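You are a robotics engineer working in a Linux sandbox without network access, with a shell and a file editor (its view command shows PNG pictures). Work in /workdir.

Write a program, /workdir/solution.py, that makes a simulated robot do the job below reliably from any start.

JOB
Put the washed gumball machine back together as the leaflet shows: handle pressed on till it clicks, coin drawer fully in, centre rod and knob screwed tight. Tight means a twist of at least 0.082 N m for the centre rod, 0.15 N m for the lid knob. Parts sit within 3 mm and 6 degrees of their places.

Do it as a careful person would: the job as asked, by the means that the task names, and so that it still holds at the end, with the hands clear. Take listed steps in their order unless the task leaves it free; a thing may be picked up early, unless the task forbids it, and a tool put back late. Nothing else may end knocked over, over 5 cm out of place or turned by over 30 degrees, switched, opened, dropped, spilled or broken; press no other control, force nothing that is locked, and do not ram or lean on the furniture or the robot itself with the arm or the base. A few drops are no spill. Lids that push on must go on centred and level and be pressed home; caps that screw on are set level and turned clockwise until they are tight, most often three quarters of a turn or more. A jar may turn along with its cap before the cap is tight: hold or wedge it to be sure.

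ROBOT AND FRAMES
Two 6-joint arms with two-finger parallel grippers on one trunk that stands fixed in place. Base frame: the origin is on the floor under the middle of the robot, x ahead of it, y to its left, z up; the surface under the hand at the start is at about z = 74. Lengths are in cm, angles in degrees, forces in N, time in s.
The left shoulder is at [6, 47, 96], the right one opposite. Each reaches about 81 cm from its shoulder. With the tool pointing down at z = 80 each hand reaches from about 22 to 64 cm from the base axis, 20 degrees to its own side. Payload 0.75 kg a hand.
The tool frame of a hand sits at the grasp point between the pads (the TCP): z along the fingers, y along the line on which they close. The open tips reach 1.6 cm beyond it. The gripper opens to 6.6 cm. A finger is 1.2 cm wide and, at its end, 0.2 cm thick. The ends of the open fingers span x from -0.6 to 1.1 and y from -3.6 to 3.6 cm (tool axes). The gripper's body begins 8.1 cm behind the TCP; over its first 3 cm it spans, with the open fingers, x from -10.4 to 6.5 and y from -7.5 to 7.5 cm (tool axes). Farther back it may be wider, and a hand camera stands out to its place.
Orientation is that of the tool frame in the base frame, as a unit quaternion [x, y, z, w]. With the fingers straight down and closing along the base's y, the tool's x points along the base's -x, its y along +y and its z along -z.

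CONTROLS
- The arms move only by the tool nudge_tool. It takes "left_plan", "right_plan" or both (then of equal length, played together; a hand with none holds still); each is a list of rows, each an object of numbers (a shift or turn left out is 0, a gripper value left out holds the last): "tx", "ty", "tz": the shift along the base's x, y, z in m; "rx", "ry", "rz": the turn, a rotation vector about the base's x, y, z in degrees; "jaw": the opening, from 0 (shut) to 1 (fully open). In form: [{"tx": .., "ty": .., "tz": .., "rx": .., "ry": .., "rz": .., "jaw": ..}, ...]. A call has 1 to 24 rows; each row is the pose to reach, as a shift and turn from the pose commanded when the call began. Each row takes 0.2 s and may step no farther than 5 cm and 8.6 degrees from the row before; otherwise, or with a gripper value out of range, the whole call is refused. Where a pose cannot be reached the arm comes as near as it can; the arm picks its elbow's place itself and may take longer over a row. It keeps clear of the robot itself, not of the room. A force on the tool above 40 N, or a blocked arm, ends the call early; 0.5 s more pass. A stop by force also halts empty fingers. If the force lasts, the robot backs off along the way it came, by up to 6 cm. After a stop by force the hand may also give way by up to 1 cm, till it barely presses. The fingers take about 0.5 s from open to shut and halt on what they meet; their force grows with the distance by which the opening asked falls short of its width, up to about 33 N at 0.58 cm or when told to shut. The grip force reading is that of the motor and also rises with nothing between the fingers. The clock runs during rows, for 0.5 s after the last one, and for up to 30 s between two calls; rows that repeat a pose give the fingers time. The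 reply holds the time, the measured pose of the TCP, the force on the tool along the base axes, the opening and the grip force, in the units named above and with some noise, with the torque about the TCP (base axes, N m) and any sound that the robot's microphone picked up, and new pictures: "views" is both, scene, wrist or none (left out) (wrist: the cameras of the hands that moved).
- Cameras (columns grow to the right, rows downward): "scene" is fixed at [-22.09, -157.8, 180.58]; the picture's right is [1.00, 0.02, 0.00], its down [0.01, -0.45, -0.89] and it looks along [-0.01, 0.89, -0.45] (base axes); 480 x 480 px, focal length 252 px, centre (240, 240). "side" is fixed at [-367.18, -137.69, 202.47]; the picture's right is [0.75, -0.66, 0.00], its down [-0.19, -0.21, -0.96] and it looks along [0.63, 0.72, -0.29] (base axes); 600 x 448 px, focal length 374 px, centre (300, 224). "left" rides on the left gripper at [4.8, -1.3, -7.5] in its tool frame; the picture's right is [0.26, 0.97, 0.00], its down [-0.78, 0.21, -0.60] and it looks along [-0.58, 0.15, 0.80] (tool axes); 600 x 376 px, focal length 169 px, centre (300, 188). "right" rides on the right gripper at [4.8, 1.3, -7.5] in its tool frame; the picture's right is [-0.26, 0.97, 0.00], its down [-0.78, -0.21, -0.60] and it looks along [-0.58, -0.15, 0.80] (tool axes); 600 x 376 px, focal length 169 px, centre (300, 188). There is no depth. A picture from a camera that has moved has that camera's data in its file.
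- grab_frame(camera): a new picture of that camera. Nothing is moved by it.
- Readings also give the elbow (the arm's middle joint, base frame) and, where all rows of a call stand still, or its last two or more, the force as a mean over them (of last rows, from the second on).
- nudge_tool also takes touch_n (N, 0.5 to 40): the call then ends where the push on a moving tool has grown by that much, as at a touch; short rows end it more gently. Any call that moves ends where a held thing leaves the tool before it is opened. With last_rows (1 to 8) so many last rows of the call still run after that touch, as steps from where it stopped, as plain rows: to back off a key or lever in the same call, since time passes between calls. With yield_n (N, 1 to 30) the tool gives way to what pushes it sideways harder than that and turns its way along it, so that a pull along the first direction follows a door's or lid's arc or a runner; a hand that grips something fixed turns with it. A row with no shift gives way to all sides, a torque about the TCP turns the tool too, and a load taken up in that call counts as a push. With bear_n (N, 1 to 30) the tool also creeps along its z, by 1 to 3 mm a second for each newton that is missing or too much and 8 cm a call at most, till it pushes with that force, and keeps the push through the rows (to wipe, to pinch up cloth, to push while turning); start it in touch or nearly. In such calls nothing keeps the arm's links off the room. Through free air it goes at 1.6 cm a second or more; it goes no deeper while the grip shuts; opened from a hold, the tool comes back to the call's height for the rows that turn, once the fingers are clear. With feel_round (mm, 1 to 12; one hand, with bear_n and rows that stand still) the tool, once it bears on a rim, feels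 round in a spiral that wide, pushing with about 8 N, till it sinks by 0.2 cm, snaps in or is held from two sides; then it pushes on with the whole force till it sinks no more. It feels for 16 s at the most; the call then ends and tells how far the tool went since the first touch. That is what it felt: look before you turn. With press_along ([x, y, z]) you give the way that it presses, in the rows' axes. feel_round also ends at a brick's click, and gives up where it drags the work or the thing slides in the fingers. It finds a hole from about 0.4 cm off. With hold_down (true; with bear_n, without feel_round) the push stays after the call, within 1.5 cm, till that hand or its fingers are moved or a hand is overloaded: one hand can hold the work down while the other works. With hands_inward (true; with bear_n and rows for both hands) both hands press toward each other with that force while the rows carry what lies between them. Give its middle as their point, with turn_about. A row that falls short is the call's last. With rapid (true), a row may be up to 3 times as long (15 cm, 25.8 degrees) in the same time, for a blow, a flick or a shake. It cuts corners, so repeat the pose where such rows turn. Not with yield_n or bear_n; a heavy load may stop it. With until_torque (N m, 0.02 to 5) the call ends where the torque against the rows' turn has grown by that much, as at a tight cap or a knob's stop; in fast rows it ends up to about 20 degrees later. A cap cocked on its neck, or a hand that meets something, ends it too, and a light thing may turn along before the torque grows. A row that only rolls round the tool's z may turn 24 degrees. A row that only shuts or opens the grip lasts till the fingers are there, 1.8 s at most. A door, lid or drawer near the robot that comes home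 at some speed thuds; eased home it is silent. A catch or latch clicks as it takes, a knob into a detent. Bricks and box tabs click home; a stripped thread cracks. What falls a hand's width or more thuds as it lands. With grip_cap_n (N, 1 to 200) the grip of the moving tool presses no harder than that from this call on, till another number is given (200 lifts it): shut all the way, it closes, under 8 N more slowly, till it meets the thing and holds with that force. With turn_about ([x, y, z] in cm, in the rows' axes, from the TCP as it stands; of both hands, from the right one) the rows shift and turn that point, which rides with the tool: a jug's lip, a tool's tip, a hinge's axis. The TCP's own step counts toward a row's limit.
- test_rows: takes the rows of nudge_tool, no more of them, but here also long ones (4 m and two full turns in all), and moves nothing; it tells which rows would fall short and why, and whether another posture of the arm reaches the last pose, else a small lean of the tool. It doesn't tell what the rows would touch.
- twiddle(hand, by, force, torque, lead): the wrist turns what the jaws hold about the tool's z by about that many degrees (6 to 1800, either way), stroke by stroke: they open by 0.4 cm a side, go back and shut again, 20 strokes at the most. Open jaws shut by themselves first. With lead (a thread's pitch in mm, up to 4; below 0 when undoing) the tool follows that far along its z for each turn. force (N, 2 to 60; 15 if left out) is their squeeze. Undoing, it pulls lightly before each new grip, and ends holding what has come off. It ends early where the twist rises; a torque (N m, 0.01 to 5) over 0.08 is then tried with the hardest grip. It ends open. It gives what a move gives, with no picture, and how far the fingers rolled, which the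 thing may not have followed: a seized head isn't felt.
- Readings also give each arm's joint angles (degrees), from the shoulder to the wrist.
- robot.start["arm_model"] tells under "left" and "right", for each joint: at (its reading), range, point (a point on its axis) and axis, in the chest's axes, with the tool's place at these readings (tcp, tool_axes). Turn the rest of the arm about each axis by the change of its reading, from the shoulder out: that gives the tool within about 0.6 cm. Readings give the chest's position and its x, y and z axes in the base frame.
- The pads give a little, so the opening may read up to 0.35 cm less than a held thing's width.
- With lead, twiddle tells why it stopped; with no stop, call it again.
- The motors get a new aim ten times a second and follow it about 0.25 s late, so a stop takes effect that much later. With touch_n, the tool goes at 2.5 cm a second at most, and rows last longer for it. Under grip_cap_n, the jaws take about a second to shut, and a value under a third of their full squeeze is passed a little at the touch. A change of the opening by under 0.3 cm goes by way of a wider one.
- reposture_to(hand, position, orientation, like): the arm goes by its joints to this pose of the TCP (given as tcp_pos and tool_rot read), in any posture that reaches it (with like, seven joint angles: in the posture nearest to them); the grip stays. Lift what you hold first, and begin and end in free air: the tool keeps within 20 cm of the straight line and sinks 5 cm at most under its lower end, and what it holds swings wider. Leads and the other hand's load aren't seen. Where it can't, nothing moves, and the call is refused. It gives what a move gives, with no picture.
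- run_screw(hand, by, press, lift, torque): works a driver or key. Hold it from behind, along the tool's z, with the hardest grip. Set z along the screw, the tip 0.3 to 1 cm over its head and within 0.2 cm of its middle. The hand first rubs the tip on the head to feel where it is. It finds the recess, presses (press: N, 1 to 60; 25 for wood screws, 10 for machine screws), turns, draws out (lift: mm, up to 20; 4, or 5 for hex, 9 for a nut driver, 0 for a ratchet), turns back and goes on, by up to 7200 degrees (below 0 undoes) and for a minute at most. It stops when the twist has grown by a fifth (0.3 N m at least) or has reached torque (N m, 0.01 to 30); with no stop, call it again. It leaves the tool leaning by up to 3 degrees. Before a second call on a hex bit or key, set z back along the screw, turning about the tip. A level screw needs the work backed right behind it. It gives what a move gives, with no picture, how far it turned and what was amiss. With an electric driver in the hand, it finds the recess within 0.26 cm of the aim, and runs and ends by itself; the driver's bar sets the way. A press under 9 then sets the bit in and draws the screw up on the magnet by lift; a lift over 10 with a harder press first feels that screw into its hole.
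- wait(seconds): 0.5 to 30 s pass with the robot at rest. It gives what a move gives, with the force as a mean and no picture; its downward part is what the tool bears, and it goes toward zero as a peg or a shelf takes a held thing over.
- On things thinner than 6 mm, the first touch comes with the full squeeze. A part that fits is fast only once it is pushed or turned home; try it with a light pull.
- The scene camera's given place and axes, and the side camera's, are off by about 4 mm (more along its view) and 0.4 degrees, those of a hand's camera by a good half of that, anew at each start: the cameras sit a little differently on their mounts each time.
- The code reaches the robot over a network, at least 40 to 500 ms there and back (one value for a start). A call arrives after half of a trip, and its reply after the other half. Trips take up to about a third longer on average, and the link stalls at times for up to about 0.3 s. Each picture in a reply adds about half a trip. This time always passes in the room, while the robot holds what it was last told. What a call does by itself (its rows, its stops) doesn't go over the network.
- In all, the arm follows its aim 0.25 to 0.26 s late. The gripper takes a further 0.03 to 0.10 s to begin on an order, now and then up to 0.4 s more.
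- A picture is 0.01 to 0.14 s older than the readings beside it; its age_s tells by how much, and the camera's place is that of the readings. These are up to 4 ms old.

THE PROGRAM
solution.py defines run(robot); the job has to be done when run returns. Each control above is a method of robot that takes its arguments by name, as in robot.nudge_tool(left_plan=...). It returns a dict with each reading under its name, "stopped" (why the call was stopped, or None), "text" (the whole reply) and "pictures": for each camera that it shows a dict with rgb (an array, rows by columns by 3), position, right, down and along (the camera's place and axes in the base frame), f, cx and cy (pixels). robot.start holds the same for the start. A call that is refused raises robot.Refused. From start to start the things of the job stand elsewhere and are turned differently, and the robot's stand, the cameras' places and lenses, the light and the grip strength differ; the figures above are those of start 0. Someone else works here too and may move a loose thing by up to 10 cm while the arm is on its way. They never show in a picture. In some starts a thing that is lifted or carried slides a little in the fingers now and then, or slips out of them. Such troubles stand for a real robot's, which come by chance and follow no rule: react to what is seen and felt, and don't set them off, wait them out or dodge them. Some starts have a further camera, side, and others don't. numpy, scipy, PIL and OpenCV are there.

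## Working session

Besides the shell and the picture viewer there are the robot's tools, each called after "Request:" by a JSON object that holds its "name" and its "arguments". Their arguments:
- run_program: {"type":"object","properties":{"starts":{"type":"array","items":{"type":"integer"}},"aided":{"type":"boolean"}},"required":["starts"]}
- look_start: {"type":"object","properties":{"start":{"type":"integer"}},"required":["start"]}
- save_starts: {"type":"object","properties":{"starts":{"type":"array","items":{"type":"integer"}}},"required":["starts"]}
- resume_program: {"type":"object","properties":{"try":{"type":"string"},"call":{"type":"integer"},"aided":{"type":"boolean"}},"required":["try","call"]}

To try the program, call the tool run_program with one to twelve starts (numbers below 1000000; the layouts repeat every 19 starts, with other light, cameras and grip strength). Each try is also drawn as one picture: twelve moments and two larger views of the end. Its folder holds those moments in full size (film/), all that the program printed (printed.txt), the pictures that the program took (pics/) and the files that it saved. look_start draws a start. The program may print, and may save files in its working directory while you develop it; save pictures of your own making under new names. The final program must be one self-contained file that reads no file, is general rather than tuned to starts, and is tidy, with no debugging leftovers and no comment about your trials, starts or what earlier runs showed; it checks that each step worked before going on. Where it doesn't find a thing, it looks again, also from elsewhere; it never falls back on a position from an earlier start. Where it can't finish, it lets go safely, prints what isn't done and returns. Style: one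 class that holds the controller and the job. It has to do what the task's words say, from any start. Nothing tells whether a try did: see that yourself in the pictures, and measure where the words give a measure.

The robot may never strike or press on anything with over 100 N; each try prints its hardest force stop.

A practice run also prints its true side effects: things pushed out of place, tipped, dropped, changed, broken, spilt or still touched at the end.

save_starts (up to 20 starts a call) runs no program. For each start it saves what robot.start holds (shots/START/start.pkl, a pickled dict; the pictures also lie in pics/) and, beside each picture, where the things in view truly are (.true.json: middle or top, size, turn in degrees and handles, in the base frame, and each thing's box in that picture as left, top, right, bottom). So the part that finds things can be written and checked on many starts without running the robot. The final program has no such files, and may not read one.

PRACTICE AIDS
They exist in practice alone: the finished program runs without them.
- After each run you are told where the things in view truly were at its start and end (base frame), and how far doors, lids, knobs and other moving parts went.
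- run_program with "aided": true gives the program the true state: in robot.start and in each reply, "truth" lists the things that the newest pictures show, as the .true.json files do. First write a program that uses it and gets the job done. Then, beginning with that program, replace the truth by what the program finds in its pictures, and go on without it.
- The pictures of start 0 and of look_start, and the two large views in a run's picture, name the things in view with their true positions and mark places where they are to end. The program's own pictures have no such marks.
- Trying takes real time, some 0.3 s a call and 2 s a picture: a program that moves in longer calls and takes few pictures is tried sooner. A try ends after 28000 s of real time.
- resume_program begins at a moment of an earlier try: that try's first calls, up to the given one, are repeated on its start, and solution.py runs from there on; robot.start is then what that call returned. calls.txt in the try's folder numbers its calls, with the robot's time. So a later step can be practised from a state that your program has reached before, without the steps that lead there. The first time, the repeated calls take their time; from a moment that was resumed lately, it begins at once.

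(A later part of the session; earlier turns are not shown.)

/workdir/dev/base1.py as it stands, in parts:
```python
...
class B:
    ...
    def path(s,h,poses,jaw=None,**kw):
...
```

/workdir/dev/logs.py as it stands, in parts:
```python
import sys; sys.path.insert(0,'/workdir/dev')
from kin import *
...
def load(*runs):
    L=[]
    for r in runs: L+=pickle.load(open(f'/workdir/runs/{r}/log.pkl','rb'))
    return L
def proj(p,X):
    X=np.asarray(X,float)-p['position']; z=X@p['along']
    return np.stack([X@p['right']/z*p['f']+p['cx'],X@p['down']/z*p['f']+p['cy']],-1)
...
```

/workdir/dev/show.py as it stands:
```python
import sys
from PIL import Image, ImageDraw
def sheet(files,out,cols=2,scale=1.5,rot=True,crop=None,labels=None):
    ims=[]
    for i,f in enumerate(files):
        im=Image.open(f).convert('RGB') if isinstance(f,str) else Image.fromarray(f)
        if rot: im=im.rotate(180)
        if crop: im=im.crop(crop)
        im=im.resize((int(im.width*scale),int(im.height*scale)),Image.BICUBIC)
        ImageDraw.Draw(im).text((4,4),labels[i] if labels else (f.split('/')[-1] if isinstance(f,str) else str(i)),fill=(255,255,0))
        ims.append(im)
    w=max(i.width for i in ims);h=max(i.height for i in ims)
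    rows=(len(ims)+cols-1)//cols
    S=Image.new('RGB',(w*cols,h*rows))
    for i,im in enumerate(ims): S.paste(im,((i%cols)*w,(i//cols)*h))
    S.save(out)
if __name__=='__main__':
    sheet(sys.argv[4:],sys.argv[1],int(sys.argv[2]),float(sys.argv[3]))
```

View /tmp/a.png

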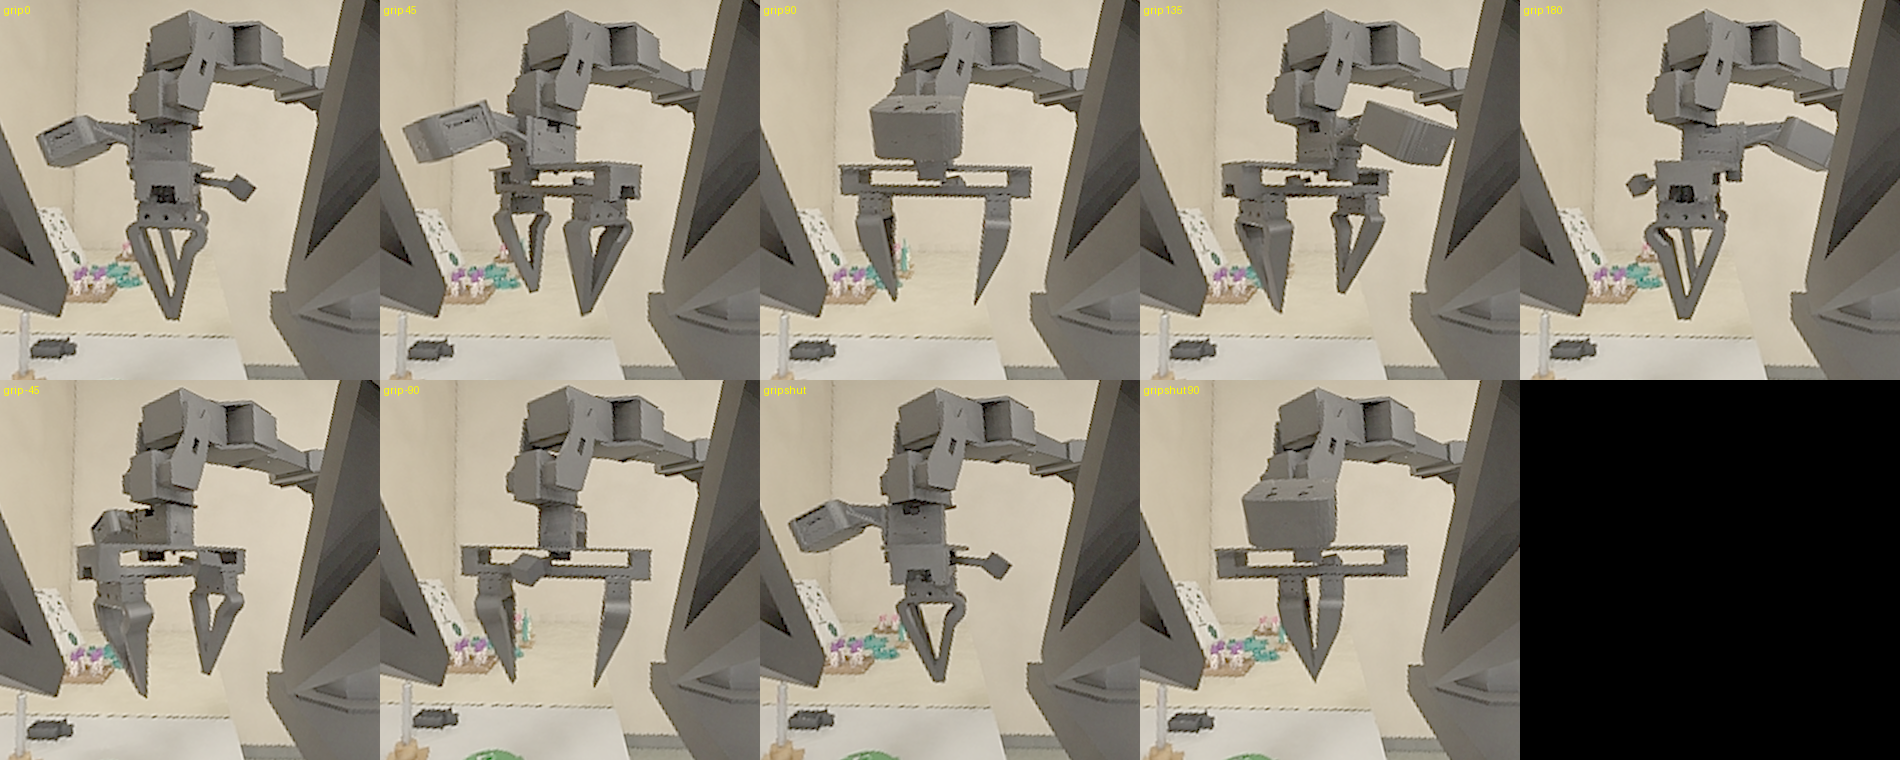

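View /tmp/b.png

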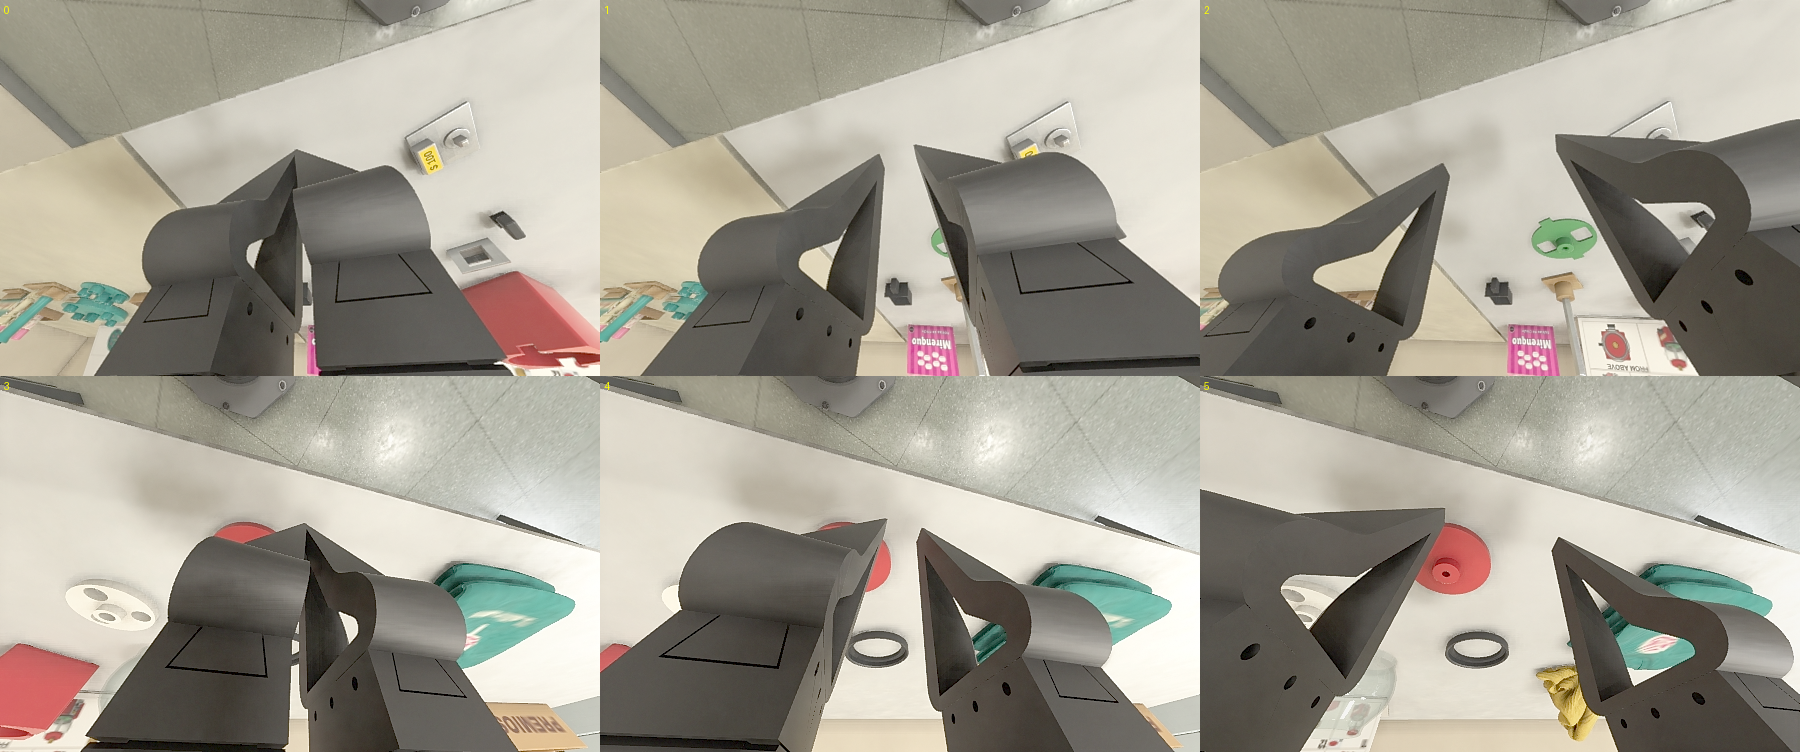

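```bash
mkdir -p /workdir/src; cd /workdir; cat > src/a_head.py <<'EOF'
"""Puts the gumball machine together, guided by part models that are fitted to the hand cameras' pictures.

Lengths are in cm and angles in degrees. A pose is a 4 x 4 matrix.
"""
import cv2
import numpy as np
from scipy.spatial.transform import Rotation

X, Y, Z = np.eye(3)


# ---------------------------------------------------------------- poses

def turn(vector):
    """Rotation matrix of a rotation vector."""
    return cv2.Rodrigues(np.radians(np.asarray(vector, float)))[0]


def rotvec(matrix):
    return Rotation.from_matrix(matrix[:3, :3]).as_rotvec(degrees=True)


def pose(position=(0, 0, 0), rotation=None):
    out = np.eye(4)
    out[:3, 3] = position
    if rotation is not None:
        out[:3, :3] = rotation
    return out


def shift(x=0, y=0, z=0):
    return pose((x, y, z))


def spin(axis, angle):
    return pose(rotation=turn(axis * angle))


def inverse(p):
    return pose(-p[:3, :3].T @ p[:3, 3], p[:3, :3].T)


def carry(p, points):
    return np.asarray(points, float) @ p[:3, :3].T + p[:3, 3]


def moved(p, step):
    """The pose after a step (three shifts, three turns) in its own axes."""
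    return p @ pose(step[:3], turn(step[3:]))


def step_between(a, b):
    d = inverse(a) @ b
    return np.r_[d[:3, 3], rotvec(d)]


def heading(p):
    return np.degrees(np.arctan2(p[1, 0] - p[0, 1], p[0, 0] + p[1, 1]))


def wrap(angle, period=360):
    return (angle + period / 2) % period - period / 2


def norm(v):
    return np.linalg.norm(v, axis=-1)


def unit(v):
    return v / np.maximum(norm(v), 1e-9)[..., None]


def angle_between(a, b):
    return np.degrees(np.arccos(np.clip(unit(a) @ unit(b), -1, 1)))

EOF
cat > src/b_shapes.py <<'EOF'

# ---------------------------------------------------------------- shapes
# A shape is a pair: triangles that hide what lies behind them, and edge segments that show in a picture.
# A segment is a row of: start, end, the two face normals beside it, its rounding and its slope.
# A rounding below zero marks the outline of a turned surface, whose place depends on the view.

def segment(a, b, n1=(0, 0, 0), n2=None, rounding=0.0):
    return np.r_[a, b, n1, n1 if n2 is None else n2, rounding]


def join(*shapes):
    return (np.concatenate([s[0] for s in shapes]).reshape(-1, 3, 3), np.concatenate([s[1] for s in shapes]))


def placed(p, shape):
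    s = shape[1].copy()
    s[:, 0:3], s[:, 3:6] = carry(p, s[:, 0:3]), carry(p, s[:, 3:6])
    s[:, 6:9], s[:, 9:12] = s[:, 6:9] @ p[:3, :3].T, s[:, 9:12] @ p[:3, :3].T
    return carry(p, shape[0]), s


def plain(shape):
    """The shape without its edges."""
    return shape[0], np.zeros((0, 13))


def clear(shape):
    """The shape's edges alone."""
    return np.zeros((0, 3, 3)), shape[1]


def lines(points, normal=(0, 0, 0), closed=False):
    points = list(points) + list(points[:1] if closed else [])
    return np.zeros((0, 3, 3)), np.array([segment(a, b, normal) for a, b in zip(points, points[1:])])


def arc(radius, z, start=0, end=360, centre=(0, 0), pieces=24):
    a = np.radians(np.linspace(start, end, pieces + 1))
    r = radius / np.cos((a[1] - a[0]) / 2)
    return np.c_[centre[0] + r * np.cos(a), centre[1] + r * np.sin(a), np.full(len(a), z)]


def prism(corners, z0, z1, side=0.0, top=0.0, foot=0.0):
    """Upright prism over a convex, anticlockwise outline; side, top and foot round its edges."""
    low, high = (np.c_[np.array(corners, float), np.full(len(corners), z)] for z in (z0, z1))
    ahead = unit(np.roll(low, -1, 0) - low)
    out = np.cross(ahead, Z)
    faces, edges = [], []
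    for i in range(len(low)):
        j = (i + 1) % len(low)
        faces += [(low[i], low[j], high[j]), (low[i], high[j], high[i])]
        if 0 < i < len(low) - 1:
            faces += [(high[0], high[i], high[j]), (low[0], low[j], low[i])]
        inset = side * (out[i] + out[i - 1]) / (1 + out[i] @ out[i - 1])
        edges.append(segment(low[i] - inset + Z * foot, high[i] - inset - Z * top, out[i], out[i - 1], side))
        for ring, up, r in ((high, Z, top), (low, -Z, foot)):
            inset = r * (out[i] + up)
            edges.append(segment(ring[i] - inset + side * ahead[i], ring[j] - inset - side * ahead[i], out[i], up, r))
    return np.array(faces), np.array(edges)


def box(x0, x1, y0, y1, z0, z1, **rounding):
    return prism([(x0, y0), (x1, y0), (x1, y1), (x0, y1)], z0, z1, **rounding)


def lathe(profile, sides=20, crease=25):
    """Turned shape about z. The profile (radius, height) runs up the outside and down the inside."""
    profile = np.array(profile, float)
    along = unit(np.diff(profile, axis=0))
    normals = np.c_[along[:, 1], -along[:, 0]]
    a = np.linspace(0, 2 * np.pi, sides + 1)
    rings = [np.c_[r * np.cos(a), r * np.sin(a), np.full(sides + 1, z)] for r, z in profile]
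    faces, edges = [], []
    for k, n in enumerate(normals):
        p, q = rings[k], rings[k + 1]
        faces += [np.stack([p[:-1], p[1:], q[1:]], 1), np.stack([p[:-1], q[1:], q[:-1]], 1)]
        if n[0] > 0.3:
            edges += [segment(p[0], q[0], (n[0], 0, n[1]), rounding=r) for r in (-1, -2)]
    for k, (r, z) in enumerate(profile):
        before, after = normals[max(k - 1, 0)], normals[min(k, len(normals) - 1)]
        if r > 0 and (k in (0, len(normals)) or before @ after < np.cos(np.radians(crease))):
            ring = arc(r, z, pieces=int(12 + 7 * round(r)))
            for p, q in zip(ring, ring[1:]):
                out = unit((p + q) * (1, 1, 0))
                edges.append(segment(p, q, out * before[0] + Z * before[1], out * after[0] + Z * after[1]))
    return np.concatenate(faces), np.array(edges)


def sampled(shape, spacing):
    """Model of a shape: its triangles and points along its edges."""
    faces, s = shape
    length = norm(s[:, 3:6] - s[:, 0:3])
    count = np.maximum(1, np.round(length / spacing)).astype(int) if np.isscalar(spacing) else spacing
    part = np.concatenate([(np.arange(n) + 0.5) / n for n in count])[:, None]
    s = np.repeat(s, count, 0)
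    faces = faces[norm(np.cross(faces[:, 1] - faces[:, 0], faces[:, 2] - faces[:, 0])) > 1e-6]
    return dict(faces=faces, point=s[:, 0:3] + part * (s[:, 3:6] - s[:, 0:3]), along=unit(s[:, 3:6] - s[:, 0:3]),
                n1=s[:, 6:9], n2=s[:, 9:12], rounding=s[:, 12], count=count)


def outline(model, eye):
    """Edge points as seen from eye: place, direction, whether they face it and whether they border the shape."""
    p, t, n1, n2, r = (model[k] for k in ('point', 'along', 'n1', 'n2', 'rounding'))
    sight = eye - p
    front1, front2 = ((n * sight).sum(1) + 1e-9 > np.maximum(r, 0) for n in (n1, n2))
    border, facing = front1 != front2, front1 | front2
    graze = unit(np.cross(t, sight))
    graze *= np.sign((graze * (n1 + n2)).sum(1))[:, None]
    out = np.where(border[:, None], graze, unit(n1 + n2))
    p, t = p + np.maximum(r, 0)[:, None] * out, t.copy()
    facing &= border | (r < 0.12)
    turned = r < 0
    if turned.any():
        radius, height, n = p[turned, 0], p[turned, 2], n1[turned]
        cosine = (radius - n[:, 2] * (eye[2] - height) / n[:, 0]) / max(np.hypot(eye[0], eye[1]), 1e-6)
        a = np.arctan2(eye[1], eye[0]) + (2 * r[turned] + 3) * np.arccos(np.clip(cosine, -1, 1))
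        radial = np.c_[np.cos(a), np.sin(a), np.zeros(len(a))]
        p[turned] = radial * radius[:, None] + Z * height[:, None]
        t[turned] = radial * t[turned, :1] + Z * t[turned, 2:]
        out[turned] = radial * n[:, :1] + Z * n[:, 2:]
        facing[turned] = border[turned] = np.abs(cosine) < 0.97
    return p, t, out, facing, border


def hidden(points, faces, slack):
    """Which points lie behind a triangle; both are in the camera's frame."""
    a, b, c = faces[:, 0], faces[:, 1], faces[:, 2]
    volume = (a * np.cross(b, c)).sum(1)
    a, b, c, volume = (v[volume < 0] for v in (a, b, c, volume))
    rays = unit(points).astype(np.float32)
    u, v, w = (rays @ np.cross(p, q).T.astype(np.float32) for p, q in ((a, b), (b, c), (c, a)))
    limit = (norm(points) - slack).astype(np.float32)[:, None]
    return ((u <= 0) & (v <= 0) & (w <= 0) & ((u + v + w) * limit < volume.astype(np.float32))).any(1)

EOF
cat > dev/measure.py <<'EOF'
# offline: joint fit of shape parameters and camera poses
import sys; sys.path.insert(0,'/workdir/dev')
exec(open('/workdir/src/a_head.py').read()); exec(open('/workdir/src/b_shapes.py').read())
import pickle
from show import sheet
np.set_printoptions(precision=2,suppress=True,linewidth=200)
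def load(*runs):
    L=[]
    for r in runs: L+=pickle.load(open(f'/workdir/runs/{r}/log.pkl','rb'))
    return L
def campose(p):
    M=np.c_[p['right'],p['down'],p['along']]; u,_,vt=np.linalg.svd(M); return pose(p['position'],u@vt)
F=169.1; C0=np.array([299.5,187.5])
def pix(P): return P[...,:2]/P[...,2:]*F+C0
def edges_in(model,T,mask=None):
    p,t,out,facing,border=outline(model,inverse(T)[:3,3])
    P=carry(T,p); uv=pix(P); d=unit(pix(P+.01*t@T[:3,:3].T)-uv); n=np.c_[-d[:,1],d[:,0]]
    ok=facing&(P[:,2]>1)&(uv[:,0]>3)&(uv[:,0]<596)&(uv[:,1]>3)&(uv[:,1]<372)
    i=np.flatnonzero(ok); ok[i]=~hidden(P[i],carry(T,model['faces']),.06+np.maximum(model['rounding'][i],0)*2.2)
    if mask is not None:
        i=np.flatnonzero(ok); ok[i]=~mask[uv[i,1].astype(int),uv[i,0].astype(int)]
    return p,uv,n,ok
def find(img,uv,n,R,g0=3):
    s=np.arange(-R-3,R+3.01,.5); t=np.c_[n[:,1],-n[:,0]]; prof=0
    for k in (-1.5,-.5,.5,1.5):
        q=(uv+k*t)[:,None]+s[None,:,None]*n[:,None]
        prof=prof+cv2.remap(img,q[...,0].astype('f4'),q[...,1].astype('f4'),cv2.INTER_CUBIC,borderMode=cv2.BORDER_REPLICATE)/4
    g=norm(prof[:,2:]-prof[:,:-2])/1.73; s=s[1:-1]
    mx=cv2.dilate(g,np.ones((1,9),np.uint8))
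    pk=(g>=cv2.dilate(g,np.ones((1,3),np.uint8)))&(g>.45*mx); pk[:,:4]=pk[:,-4:]=False
    sc=pk*g/(g+g0*2)*np.exp(-.5*(s/(R*.6))**2); j=sc.argmax(1).clip(1,len(s)-2); r=np.arange(len(j))
    a,b,c=g[r,j-1],g[r,j],g[r,j+1]
    return s[j]+.25*(a-c)/np.minimum(a-2*b+c,-1e-6),pk[r,j]*b**2/(b**2+g0**2)
def fingermask(hand):
    m=np.zeros((376,600),np.uint8)
    P=[np.array([(0,376),(0,290),(10,225),(50,200),(150,205),(245,158),(256,175),(222,340),(200,376)]),np.array([(350,128),(600,112),(600,376),(470,376),(445,320),(350,160)])]
    for p in P: cv2.fillPoly(m,[p if hand=='right' else p*[-1,1]+[600,0]],1)
    return cv2.dilate(m,np.ones((15,15)))>0
def jointfit(build,par,free,views,spacing=.3,radii=(8,6,4,3,2,2,1.5,1.5),prior=(2,2,2,10,10,10),sig=.3,verbose=True):
    par=dict(par); p0=dict(par); count=sampled(build(par),spacing)['count']; K=len(free)
    for R in radii:
        m=sampled(build(par),count); mk=[sampled(build({**par,k:par[k]+1e-3}),count) for k in free]
        n=K+6*len(views); H=np.zeros((n,n)); b=np.zeros(n); st=[]
        for vi,v in enumerate(views):
            T=v['T']; p,uv,nn,ok=edges_in(m,T,v['mask']); i=np.flatnonzero(ok)
            sl=slice(K+6*vi,K+6*vi+6); W=np.diag(1/np.array(prior,float)**2); H[sl,sl]+=W; b[sl]+=W@step_between(T,v['T0'])
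            if len(i)<5: st.append((0,0,0)); continue
            d,w=find(v['img'],uv[i],nn[i],R); J=np.zeros((len(i),n)); eye=inverse(T)[:3,3]
            for k in range(K): J[:,k]=((pix(carry(T,outline(mk[k],eye)[0][i]))-uv[i])*nn[i]).sum(1)/1e-3
            for k in range(6): J[:,K+6*vi+k]=((pix(carry(moved(T,np.eye(6)[k]*1e-3),p[i]))-uv[i])*nn[i]).sum(1)/1e-3
            J[np.abs(J).max(1)>400]=0
            st.append((len(i),np.mean(w*(np.abs(d)<1)),np.median(np.abs(d[w>.5])) if (w>.5).any() else 0))
            w=w/(1+(d/(R*.35))**2)/.25; H+=J.T@(J*w[:,None]); b+=J.T@(w*d)
        for k,key in enumerate(free): H[k,k]+=1/sig**2; b[k]+=(p0[key]-par[key])/sig**2
        x=np.linalg.solve(H,b); sd=np.sqrt(np.diag(np.linalg.inv(H)))
        for k,key in enumerate(free): par[key]+=x[k]
        for vi,v in enumerate(views): v['T']=moved(v['T'],x[K+6*vi:K+6*vi+6])
    if verbose:
        print(' '.join('%s=%.3f(%.3f)'%(k,par[k],sd[i]) for i,k in enumerate(free))); print(' '.join('%d/%.2f/%.2f'%s for s in st))
    return par
def coarse(model,v,sig=(.7,.7,.7,3,3,3),R=30):
    rng=np.random.default_rng(0)
    for rep in range(2):
        T=v['T']; p,uv,n,ok=edges_in(model,T,v['mask']); i=np.flatnonzero(ok)[::2]
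        if len(i)<5: return
        J=np.stack([((pix(carry(moved(T,np.eye(6)[k]*1e-3),p[i]))-uv[i])*n[i]).sum(1)/1e-3 for k in range(6)],1)
        s=np.arange(-R,R+1.); prof=0
        for k in (-3,-1.5,0,1.5,3):
            q=(uv[i]+k*np.c_[n[i,1],-n[i,0]])[:,None]+s[None,:,None]*n[i][:,None]
            prof=prof+cv2.remap(v['img'],q[...,0].astype('f4'),q[...,1].astype('f4'),cv2.INTER_LINEAR,borderMode=cv2.BORDER_REPLICATE)/5
        g=norm(np.gradient(prof,axis=1))/1.73; g=g**2/(g**2+64)
        xs=rng.normal(size=(8000,6))*sig
        for bl,sc in ((3,.3),(2,.15),(1.3,.08),(.8,.04),(.6,.02)):
            G=cv2.GaussianBlur(cv2.dilate(g,np.ones((1,int(bl)*2+1))),(0,0),sigmaX=bl,sigmaY=.01)
            S=G[np.arange(len(i)),np.clip(np.round(xs@J.T)+R,0,2*R).astype(int)].mean(1)-.005*((xs/sig)**2).sum(1)
            top=xs[np.argsort(-S)[:60]]; xs=np.r_[top,np.repeat(top,50,0)+rng.normal(size=(3000,6))*sig*sc]
        v['T']=moved(T,top[0]); sig=np.array(sig)*.5
def views_of(L,name,offset,idx=None):
    V=[]
    for i,(tag,h,p,t,l) in enumerate(L):
        if (tag.startswith(name) if idx is None else i in idx):
            x=[x for x in t if x['name']==name][0]
            W=pose((x['centre'][0],x['centre'][1],74))@spin(Z,x['yaw'])@shift(*offset); T=inverse(campose(p))@W
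            V.append(dict(i=i,img=cv2.GaussianBlur(p['rgb'].astype('f4'),(0,0),.6),rgb=p['rgb'],T=T,T0=T,W=W,mask=fingermask(h),hand=h,cam=campose(p),reading=l))
    return V
def overlay(model,V,out,cols=4,size=440,gamma=.7):
    ims=[]
    for v in V:
        p,uv,n,ok=edges_in(model,v['T'],v['mask']); u=uv[ok] if ok.any() else np.array([[0,0],[600,376.]])
        c=(u.min(0)+u.max(0))/2; s=size/((u.max(0)-u.min(0)).max()*1.1+8)
        im=cv2.warpAffine((255*(v['rgb']/255.)**gamma).astype('u1'),np.array([[-s,0,size/2+s*c[0]],[0,-s,size/2+s*c[1]]]),(size,size),flags=cv2.INTER_CUBIC)
        for q in u: cv2.circle(im,tuple(np.round((size/2-s*(q-c))*16).astype(int).tolist()),14,(0,255,255),-1,cv2.LINE_AA,4)
        ims.append(im)
    sheet(ims,out,cols,1,False,labels=[str(v['i']) for v in V])
def ortho(v,o,a,b,ra,rb,s=60,gamma=.7,grid=.5):
    A,B=np.meshgrid(np.arange(ra[0],ra[1],1/s),np.arange(rb[1],rb[0],-1/s))
    uv=pix(carry(v['T'],np.array(o)+A[...,None]*a+B[...,None]*b)).astype('f4')
    im=(255*(cv2.remap(v['rgb'],uv[...,0],uv[...,1],cv2.INTER_CUBIC)/255.)**gamma).astype('u1')
    for x in np.arange(np.ceil(ra[0]/grid)*grid,ra[1],grid):
        for y in np.arange(np.ceil(rb[0]/grid)*grid,rb[1],grid): cv2.circle(im,(int((x-ra[0])*s),int((rb[1]-y)*s)),1,(0,255,255),-1)
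        cv2.putText(im,'%g'%x,(int((x-ra[0])*s)-8,im.shape[0]-3),0,.35,(255,255,0))
    for y in np.arange(np.ceil(rb[0]/grid)*grid,rb[1],grid): cv2.putText(im,'%g'%y,(0,int((rb[1]-y)*s)+4),0,.35,(255,255,0))
    return im
EOF
cat > dev/m_body.py <<'EOF'
from measure import *
def body(p):
    g=lambda *k:[p[x] for x in k]
    R,fl,nw,nz=g('R','floor','nw','nz'); h=5.5
    blk=box(-h,h,-h,h,0,9,side=p['rs'],top=p['rt'])
    S=[plain(box(-h,h,-h,h,0,fl,side=0))]
    a0=np.degrees(np.arcsin(nw/R))
    for k in (0,180):
        A=arc(R,0,a0,180-a0,pieces=12)[:,:2]; A=A/norm(A)[:,None]*R
        O=[(h,nw)]+[tuple(np.clip(q/np.abs(q).max()*h,-h,h)) for q in A[1:-1]]+[(-h,nw)]; O[3]=(h,h); O[9]=(-h,h)
        Q=[plain(prism([A[i],O[i],O[i+1],A[i+1]],fl,9)) for i in range(12)]
        Q+=[plain(box(R,h,-nw,nw,fl,nz)),lines(arc(R,9,a0,180-a0)),lines([(h,-nw,9),(h,-nw,nz),(h,nw,nz),(h,nw,9)])]
        xi=np.sqrt(R*R-nw*nw)
        Q+=[lines([(xi,s*nw,nz),(xi,s*nw,9),(h,s*nw,9)]) for s in (1,-1)]+[lines([(xi,-nw,nz),(xi,nw,nz)])]
        rt,rs=p['rt'],p['rs']
        E=[segment((h-rt,s*nw,9-rt),(h-rt,s*(h-rs),9-rt),X,Z,rt) for s in (1,-1)]+[segment((rs-h,h-rt,9-rt),(h-rs,h-rt,9-rt),Y,Z,rt)]
        Q+=[(np.zeros((0,3,3)),np.array(E))]
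        S.append(placed(spin(Z,k),join(*Q)))
    S.append((np.zeros((0,3,3)),blk[1][[0,2,3,5,6,8,9,11]]))
    S.append(lines(arc(R-.02,fl)))
    S.append(lathe([(p['pr'],fl),(p['pr'],p['pz']),(p['ph'],p['pz']),(p['ph'],p['pz']-.01)],10))
    S.append(lines(arc(p['dr'],fl+.02,centre=(0,p['dy']),pieces=16)))
    S.append(lines([(h+.01,y,z) for y,z in ((-p['lw'],p['l0']),(p['lw'],p['l0']),(p['lw'],p['l1']),(-p['lw'],p['l1']))],X,True))
    S.append(lines([(h,y,z) for y,z in ((-p['hw'],p['h0']),(p['hw'],p['h0']),(p['hw'],p['h1']),(-p['hw'],p['h1']))],X,True))
    S.append(lines([(x,-h-.01,z) for x,z in ((-p['sw'],p['s0']),(p['sw'],p['s0']),(p['sw'],p['s1']),(-p['sw'],p['s1']))],-Y,True))
    for s in (1,-1):
        S.append(box(*sorted((s*p['wi'],s*p['wo'])),-h-p['li'],-h,0,p['wz']))
        S.append(box(*sorted((s*p['lx'],s*p['wo'])),-h-p['lo'],-h-p['li'],0,p['lz']))
    S.append(box(-p['wi'],p['wi'],-h-p['lo'],-h,0,p['bz']))
    return join(*S)
par=dict(R=4.75,floor=6.6,nw=.9,nz=8.4,rs=.3,rt=.05,pr=.65,pz=8.2,ph=.3,dr=1.,dy=-2.9,lw=4.,l0=4.3,l1=6.3,hw=2.05,h0=.6,h1=3.,sw=1.15,s0=1.1,s1=3.,wi=2.6,wo=2.9,li=.45,lo=.7,wz=8.,lz=8.,lx=1.9,bz=.4)
if __name__=='__main__':
    L=load('005_start5'); V=views_of(L,'gumball machine body',(0,.4,0)); m=sampled(body(par),.3)
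    for v in V: coarse(m,v)
    jointfit(body,par,[],V,radii=(5,4,3))
    par=jointfit(body,par,list(par),V,radii=(8,8,6,6,4,3,2,2,1.5,1.5))
    overlay(sampled(body(par),.2),[V[i] for i in (0,1,3,4,5,6,7,12)],'/tmp/a.png')
    pickle.dump((par,V),open('/tmp/body.pkl','wb'))
    for v in V:
        true=v['W']@inverse(v['T']); E=true@inverse(v['cam']); tcp=np.array(v['reading']['right_tcp_pos'])
        print(v['i'],'rot',rotvec(E),'tcp err',carry(E,tcp)-tcp,np.delete(v['reading']['right_joint angles'],2))
EOF
cd dev; time python3 m_body.py
```

```text
257/0.75/0.48 630/0.57/0.59 446/0.79/0.41 474/0.60/0.70 603/0.62/0.58 863/0.58/0.51 198/0.51/0.78 508/0.61/0.69 348/0.56/0.57 452/0.65/0.53 423/0.74/0.48 444/0.72/0.46 478/0.49/0.64 473/0.52/0.90
R=4.825(0.003) floor=6.179(0.005) nw=0.957(0.004) nz=8.184(0.007) rs=0.460(0.008) rt=-0.006(0.001) pr=0.723(0.003) pz=8.204(0.005) ph=0.309(0.004) dr=1.141(0.005) dy=-3.017(0.007) lw=4.045(0.009) l0=3.848(0.011) l1=6.480(0.010) hw=2.096(0.008) h0=0.600(0.016) h1=2.918(0.012) sw=1.308(0.010) s0=1.150(0.026) s1=3.359(0.019) wi=2.939(0.010) wo=3.089(0.004) li=0.618(0.004) lo=0.830(0.003) wz=8.362(0.015) lz=8.569(0.007) lx=2.082(0.003) bz=0.176(0.018)
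174/0.88/0.34 622/0.74/0.33 431/0.65/0.41 490/0.64/0.28 555/0.66/0.37 805/0.70/0.41 204/0.83/0.20 527/0.77/0.22 372/0.57/0.17 434/0.78/0.25 418/0.76/0.13 450/0.75/0.25 431/0.53/0.53 411/0.66/0.52
0 rot [-3.32 -1.07  1.41] tcp err [0.16 0.24 0.2 ] [35.3 44.1 59.3 -1.1 75.8 30.6]
1 rot [-3.2  -1.15  3.3 ] tcp err [-0.18  0.43  0.25] [ 38.1  15.7 108.6  -1.8  34.1   3.9]
2 rot [-3.13 -1.87  2.78] tcp err [0.18 0.24 0.35] [ 38.3  19.1 105.6  -0.2  53.  153.8]
3 rot [-2.1  -0.7   3.49] tcp err [-0.64  0.71 -0.04] [ 33.1  19.7 124.9  41.3  17.  -31. ]
4 rot [-2.34 -2.56  2.64] tcp err [-0.07  1.3   0.75] [ 56.6  23.9 104.6 -54.3  47.1  84.6]
5 rot [-3.25 -0.2   3.62] tcp err [-0.99  0.51 -0.39] [ 16.3  25.6 104.2  59.9  48.3 -59. ]
6 rot [-2.89  0.21  3.04] tcp err [-0.51 -0.03 -0.83] [  12.4   60.7   52.7   49.5   93.4 -123. ]
7 rot [-4.01 -1.19  1.99] tcp err [-0.33 -0.05 -0.43] [  22.5   41.    66.4   34.1   81.  -111.5]
8 rot [-2.97 -2.49  1.67] tcp err [0.16 0.58 0.59] [  43.5   50.    59.9  -20.2   54.1 -153.1]
9 rot [-1.68 -2.89  2.52] tcp err [0.26 1.17 1.09] [  62.9   37.7   82.9  -44.    75.5 -152.7]
10 rot [-3.58 -1.7   2.26] tcp err [-0.07  0.25  0.08] [  31.2   46.5   64.2    6.7   56.8 -145.4]
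11 rot [-1.96 -3.46  2.17] tcp err [-0.06  1.3   1.1 ] [  57.1   47.6   70.1  -54.9   60.1 -140.8]
12 rot [-1.58 -1.8   4.11] tcp err [-0.08 -0.78  1.38] [ 31.6  14.2 123.5  20.6  23.3 139.2]
13 rot [-2.59 -2.63  2.55] tcp err [-0.    0.97  0.56] [ 57.2  24.2 111.8 -45.2  33.6 -71.3]<string>:115: RuntimeWarning: invalid value encountered in divide

real	0m26.818s
user	0m22.504s
sys	0m13.337s
```

View /tmp/a.png

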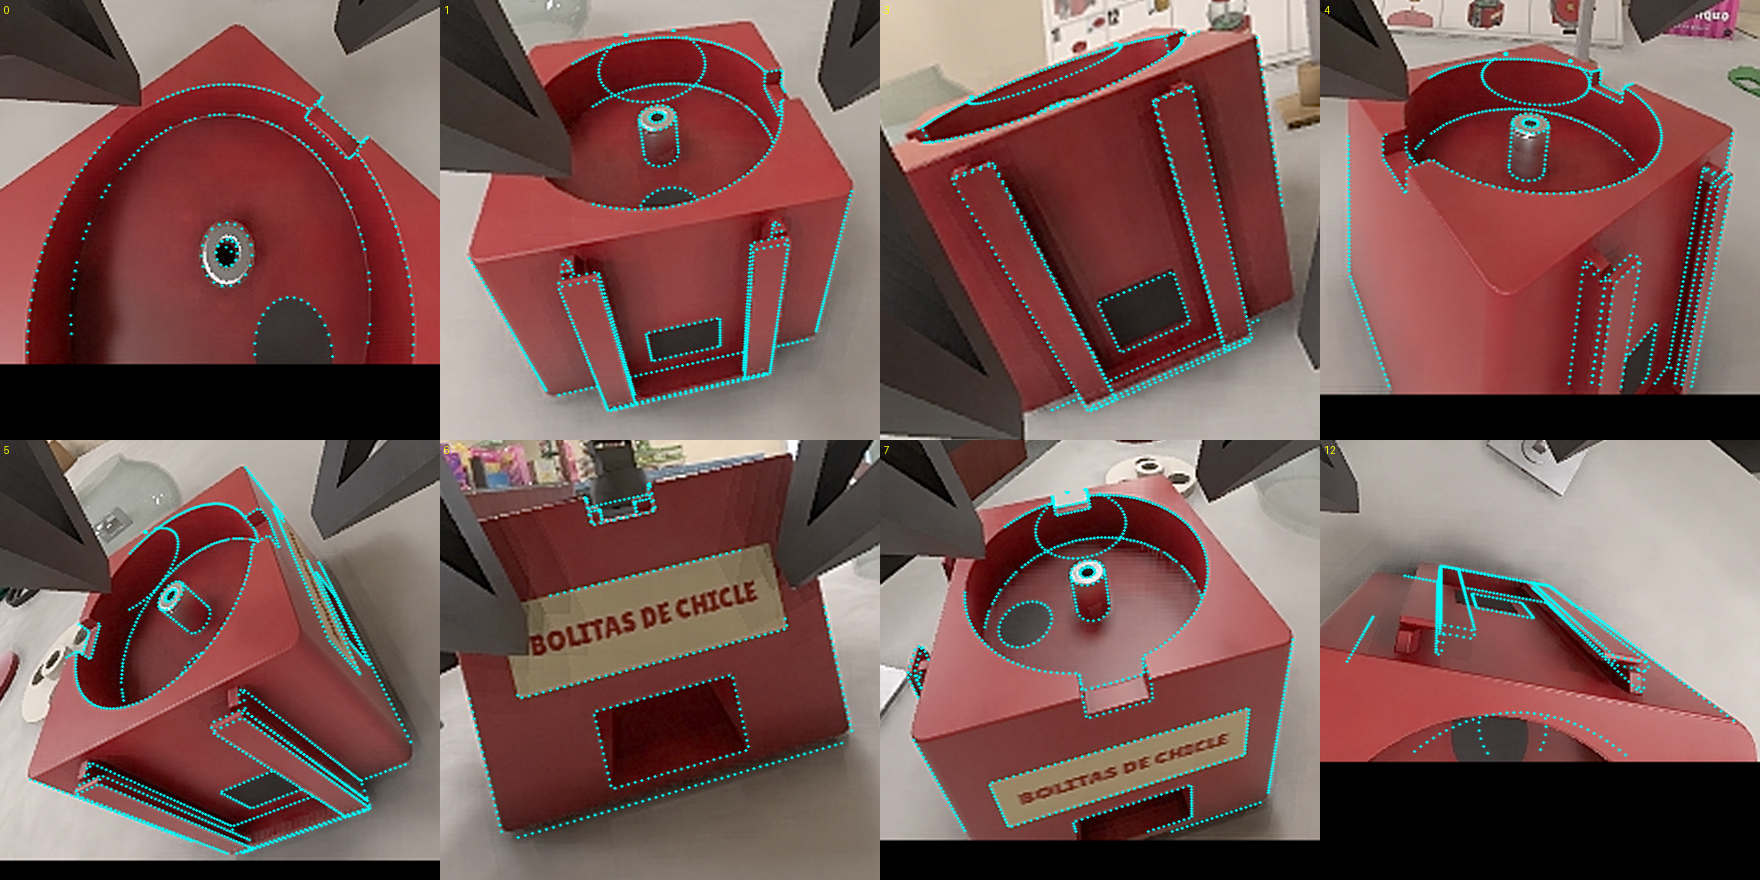

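```bash
cd /workdir/dev; export OMP_NUM_THREADS=1; python3 - <<'EOF'
import re
s=open('m_body.py').read()
s=s.replace("""        S.append(box(*sorted((s*p['wi'],s*p['wo'])),-h-p['li'],-h,0,p['wz']))
        S.append(box(*sorted((s*p['lx'],s*p['wo'])),-h-p['lo'],-h-p['li'],0,p['lz']))
""","""        S.append(box(*sorted((s*p['wi'],s*p['wo'])),-h-p['li'],-h,0,p['wz']))
        S.append(box(*sorted((s*p['lx'],s*p['wo'])),-h-p['lo'],-h-p['li'],0,p['wz']))
""")
s=re.sub(r"par=dict\(R=.*\n","par=dict(R=4.8,floor=6.2,nw=.95,nz=8.2,rs=.4,rt=0,pr=.7,pz=8.2,ph=.3,dr=1.1,dy=-3,lw=4.,l0=3.85,l1=6.45,hw=2.1,h0=.6,h1=2.9,sw=1.3,s0=1.15,s1=3.35,wi=2.65,wo=3.05,li=.5,lo=.8,wz=8.,lx=2.05,bz=.5)\n",s)
s=s.replace("jointfit(body,par,list(par),V,radii=(8,8,6,6,4,3,2,2,1.5,1.5))","jointfit(body,par,[k for k in par if k not in('rt','wz')],V,radii=(5,4,3,2,2,1.5,1.5))")
s=s.replace("    overlay(sampled(body(par),.2),[V[i] for i in (0,1,3,4,5,6,7,12)],'/tmp/a.png')\n","""    ims=[ortho(V[3],(0,-6.3,0),X,Z,(1,4),(6.5,9.5),140),ortho(V[3],(0,-6.3,0),X,Z,(-4,-1),(6.5,9.5),140),ortho(V[3],(0,-6.3,0),X,Z,(1,4),(-.5,2.5),140),ortho(V[2],(0,0,8.5),X,Y,(1,4),(-7.5,-4.5),140),ortho(V[12],(0,0,8.5),X,Y,(1,4),(-7.5,-4.5),140),ortho(V[13],(0,0,8.5),X,Y,(-4,-1),(-7.5,-4.5),140),ortho(V[13],(-3.05,0,0),Y,Z,(-7.5,-4.5),(6.5,9.5),140),ortho(V[5],(3.05,0,0),Y,Z,(-7.5,-4.5),(6.5,9.5),140)]
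    sheet(ims,'/tmp/a.png',4,1,False)
""")
open('m_body.py','w').write(s)
EOF
time python3 m_body.py
```

```text
242/0.88/0.34 637/0.78/0.41 449/0.87/0.28 504/0.81/0.32 573/0.86/0.30 877/0.77/0.44 220/0.84/0.37 522/0.90/0.40 349/0.72/0.36 470/0.89/0.33 430/0.92/0.27 448/0.91/0.33 418/0.80/0.45 477/0.82/0.43
R=4.833(0.002) floor=6.176(0.005) nw=0.960(0.004) nz=8.190(0.007) rs=0.446(0.007) pr=0.731(0.003) pz=8.204(0.004) ph=0.311(0.004) dr=1.139(0.004) dy=-3.015(0.006) lw=4.042(0.008) l0=3.839(0.010) l1=6.450(0.010) hw=2.096(0.008) h0=0.593(0.016) h1=2.913(0.012) sw=1.317(0.007) s0=1.182(0.017) s1=3.385(0.013) wi=2.615(0.006) wo=3.141(0.003) li=0.490(0.003) lo=0.819(0.003) lx=2.119(0.003) bz=0.177(0.016)
241/0.92/0.23 642/0.84/0.23 456/0.88/0.21 530/0.84/0.18 573/0.86/0.17 879/0.81/0.30 216/0.86/0.30 521/0.92/0.24 350/0.74/0.21 469/0.92/0.27 433/0.94/0.16 447/0.92/0.26 420/0.87/0.14 479/0.86/0.13
0 rot [-3.43 -1.5   1.53] tcp err [0.11 0.27 0.26] [35.3 44.1 59.3 -1.1 75.8 30.6]
1 rot [-3.22 -1.25  2.89] tcp err [-0.23  0.45  0.27] [ 38.1  15.7 108.6  -1.8  34.1   3.9]
2 rot [-2.86 -1.59  2.78] tcp err [0.24 0.21 0.28] [ 38.3  19.1 105.6  -0.2  53.  153.8]
3 rot [-2.14 -0.61  4.22] tcp err [-0.79  0.54  0.01] [ 33.1  19.7 124.9  41.3  17.  -31. ]
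4 rot [-2.27 -2.7   2.49] tcp err [-0.07  1.32  0.74] [ 56.6  23.9 104.6 -54.3  47.1  84.6]
5 rot [-3.17 -0.22  3.84] tcp err [-0.98  0.5  -0.37] [ 16.3  25.6 104.2  59.9  48.3 -59. ]
6 rot [-2.71  0.16  2.89] tcp err [-0.51 -0.09 -0.83] [  12.4   60.7   52.7   49.5   93.4 -123. ]
7 rot [-3.71 -0.97  2.03] tcp err [-0.29 -0.09 -0.46] [  22.5   41.    66.4   34.1   81.  -111.5]
8 rot [-3.02 -2.61  1.73] tcp err [0.15 0.59 0.6 ] [  43.5   50.    59.9  -20.2   54.1 -153.1]
9 rot [-1.93 -3.31  2.51] tcp err [0.21 1.21 1.02] [  62.9   37.7   82.9  -44.    75.5 -152.7]
10 rot [-3.51 -1.56  2.23] tcp err [-0.05  0.24  0.06] [  31.2   46.5   64.2    6.7   56.8 -145.4]
11 rot [-2.31 -3.31  2.34] tcp err [-0.11  1.28  0.99] [  57.1   47.6   70.1  -54.9   60.1 -140.8]
12 rot [-2.74 -0.73  3.58] tcp err [-0.33  0.46  0.16] [ 31.6  14.2 123.5  20.6  23.3 139.2]
13 rot [-1.88 -2.29  3.04] tcp err [-0.01  0.92  0.58] [ 57.2  24.2 111.8 -45.2  33.6 -71.3]
real	0m18.817s
user	0m10.181s
sys	0m7.929s
```

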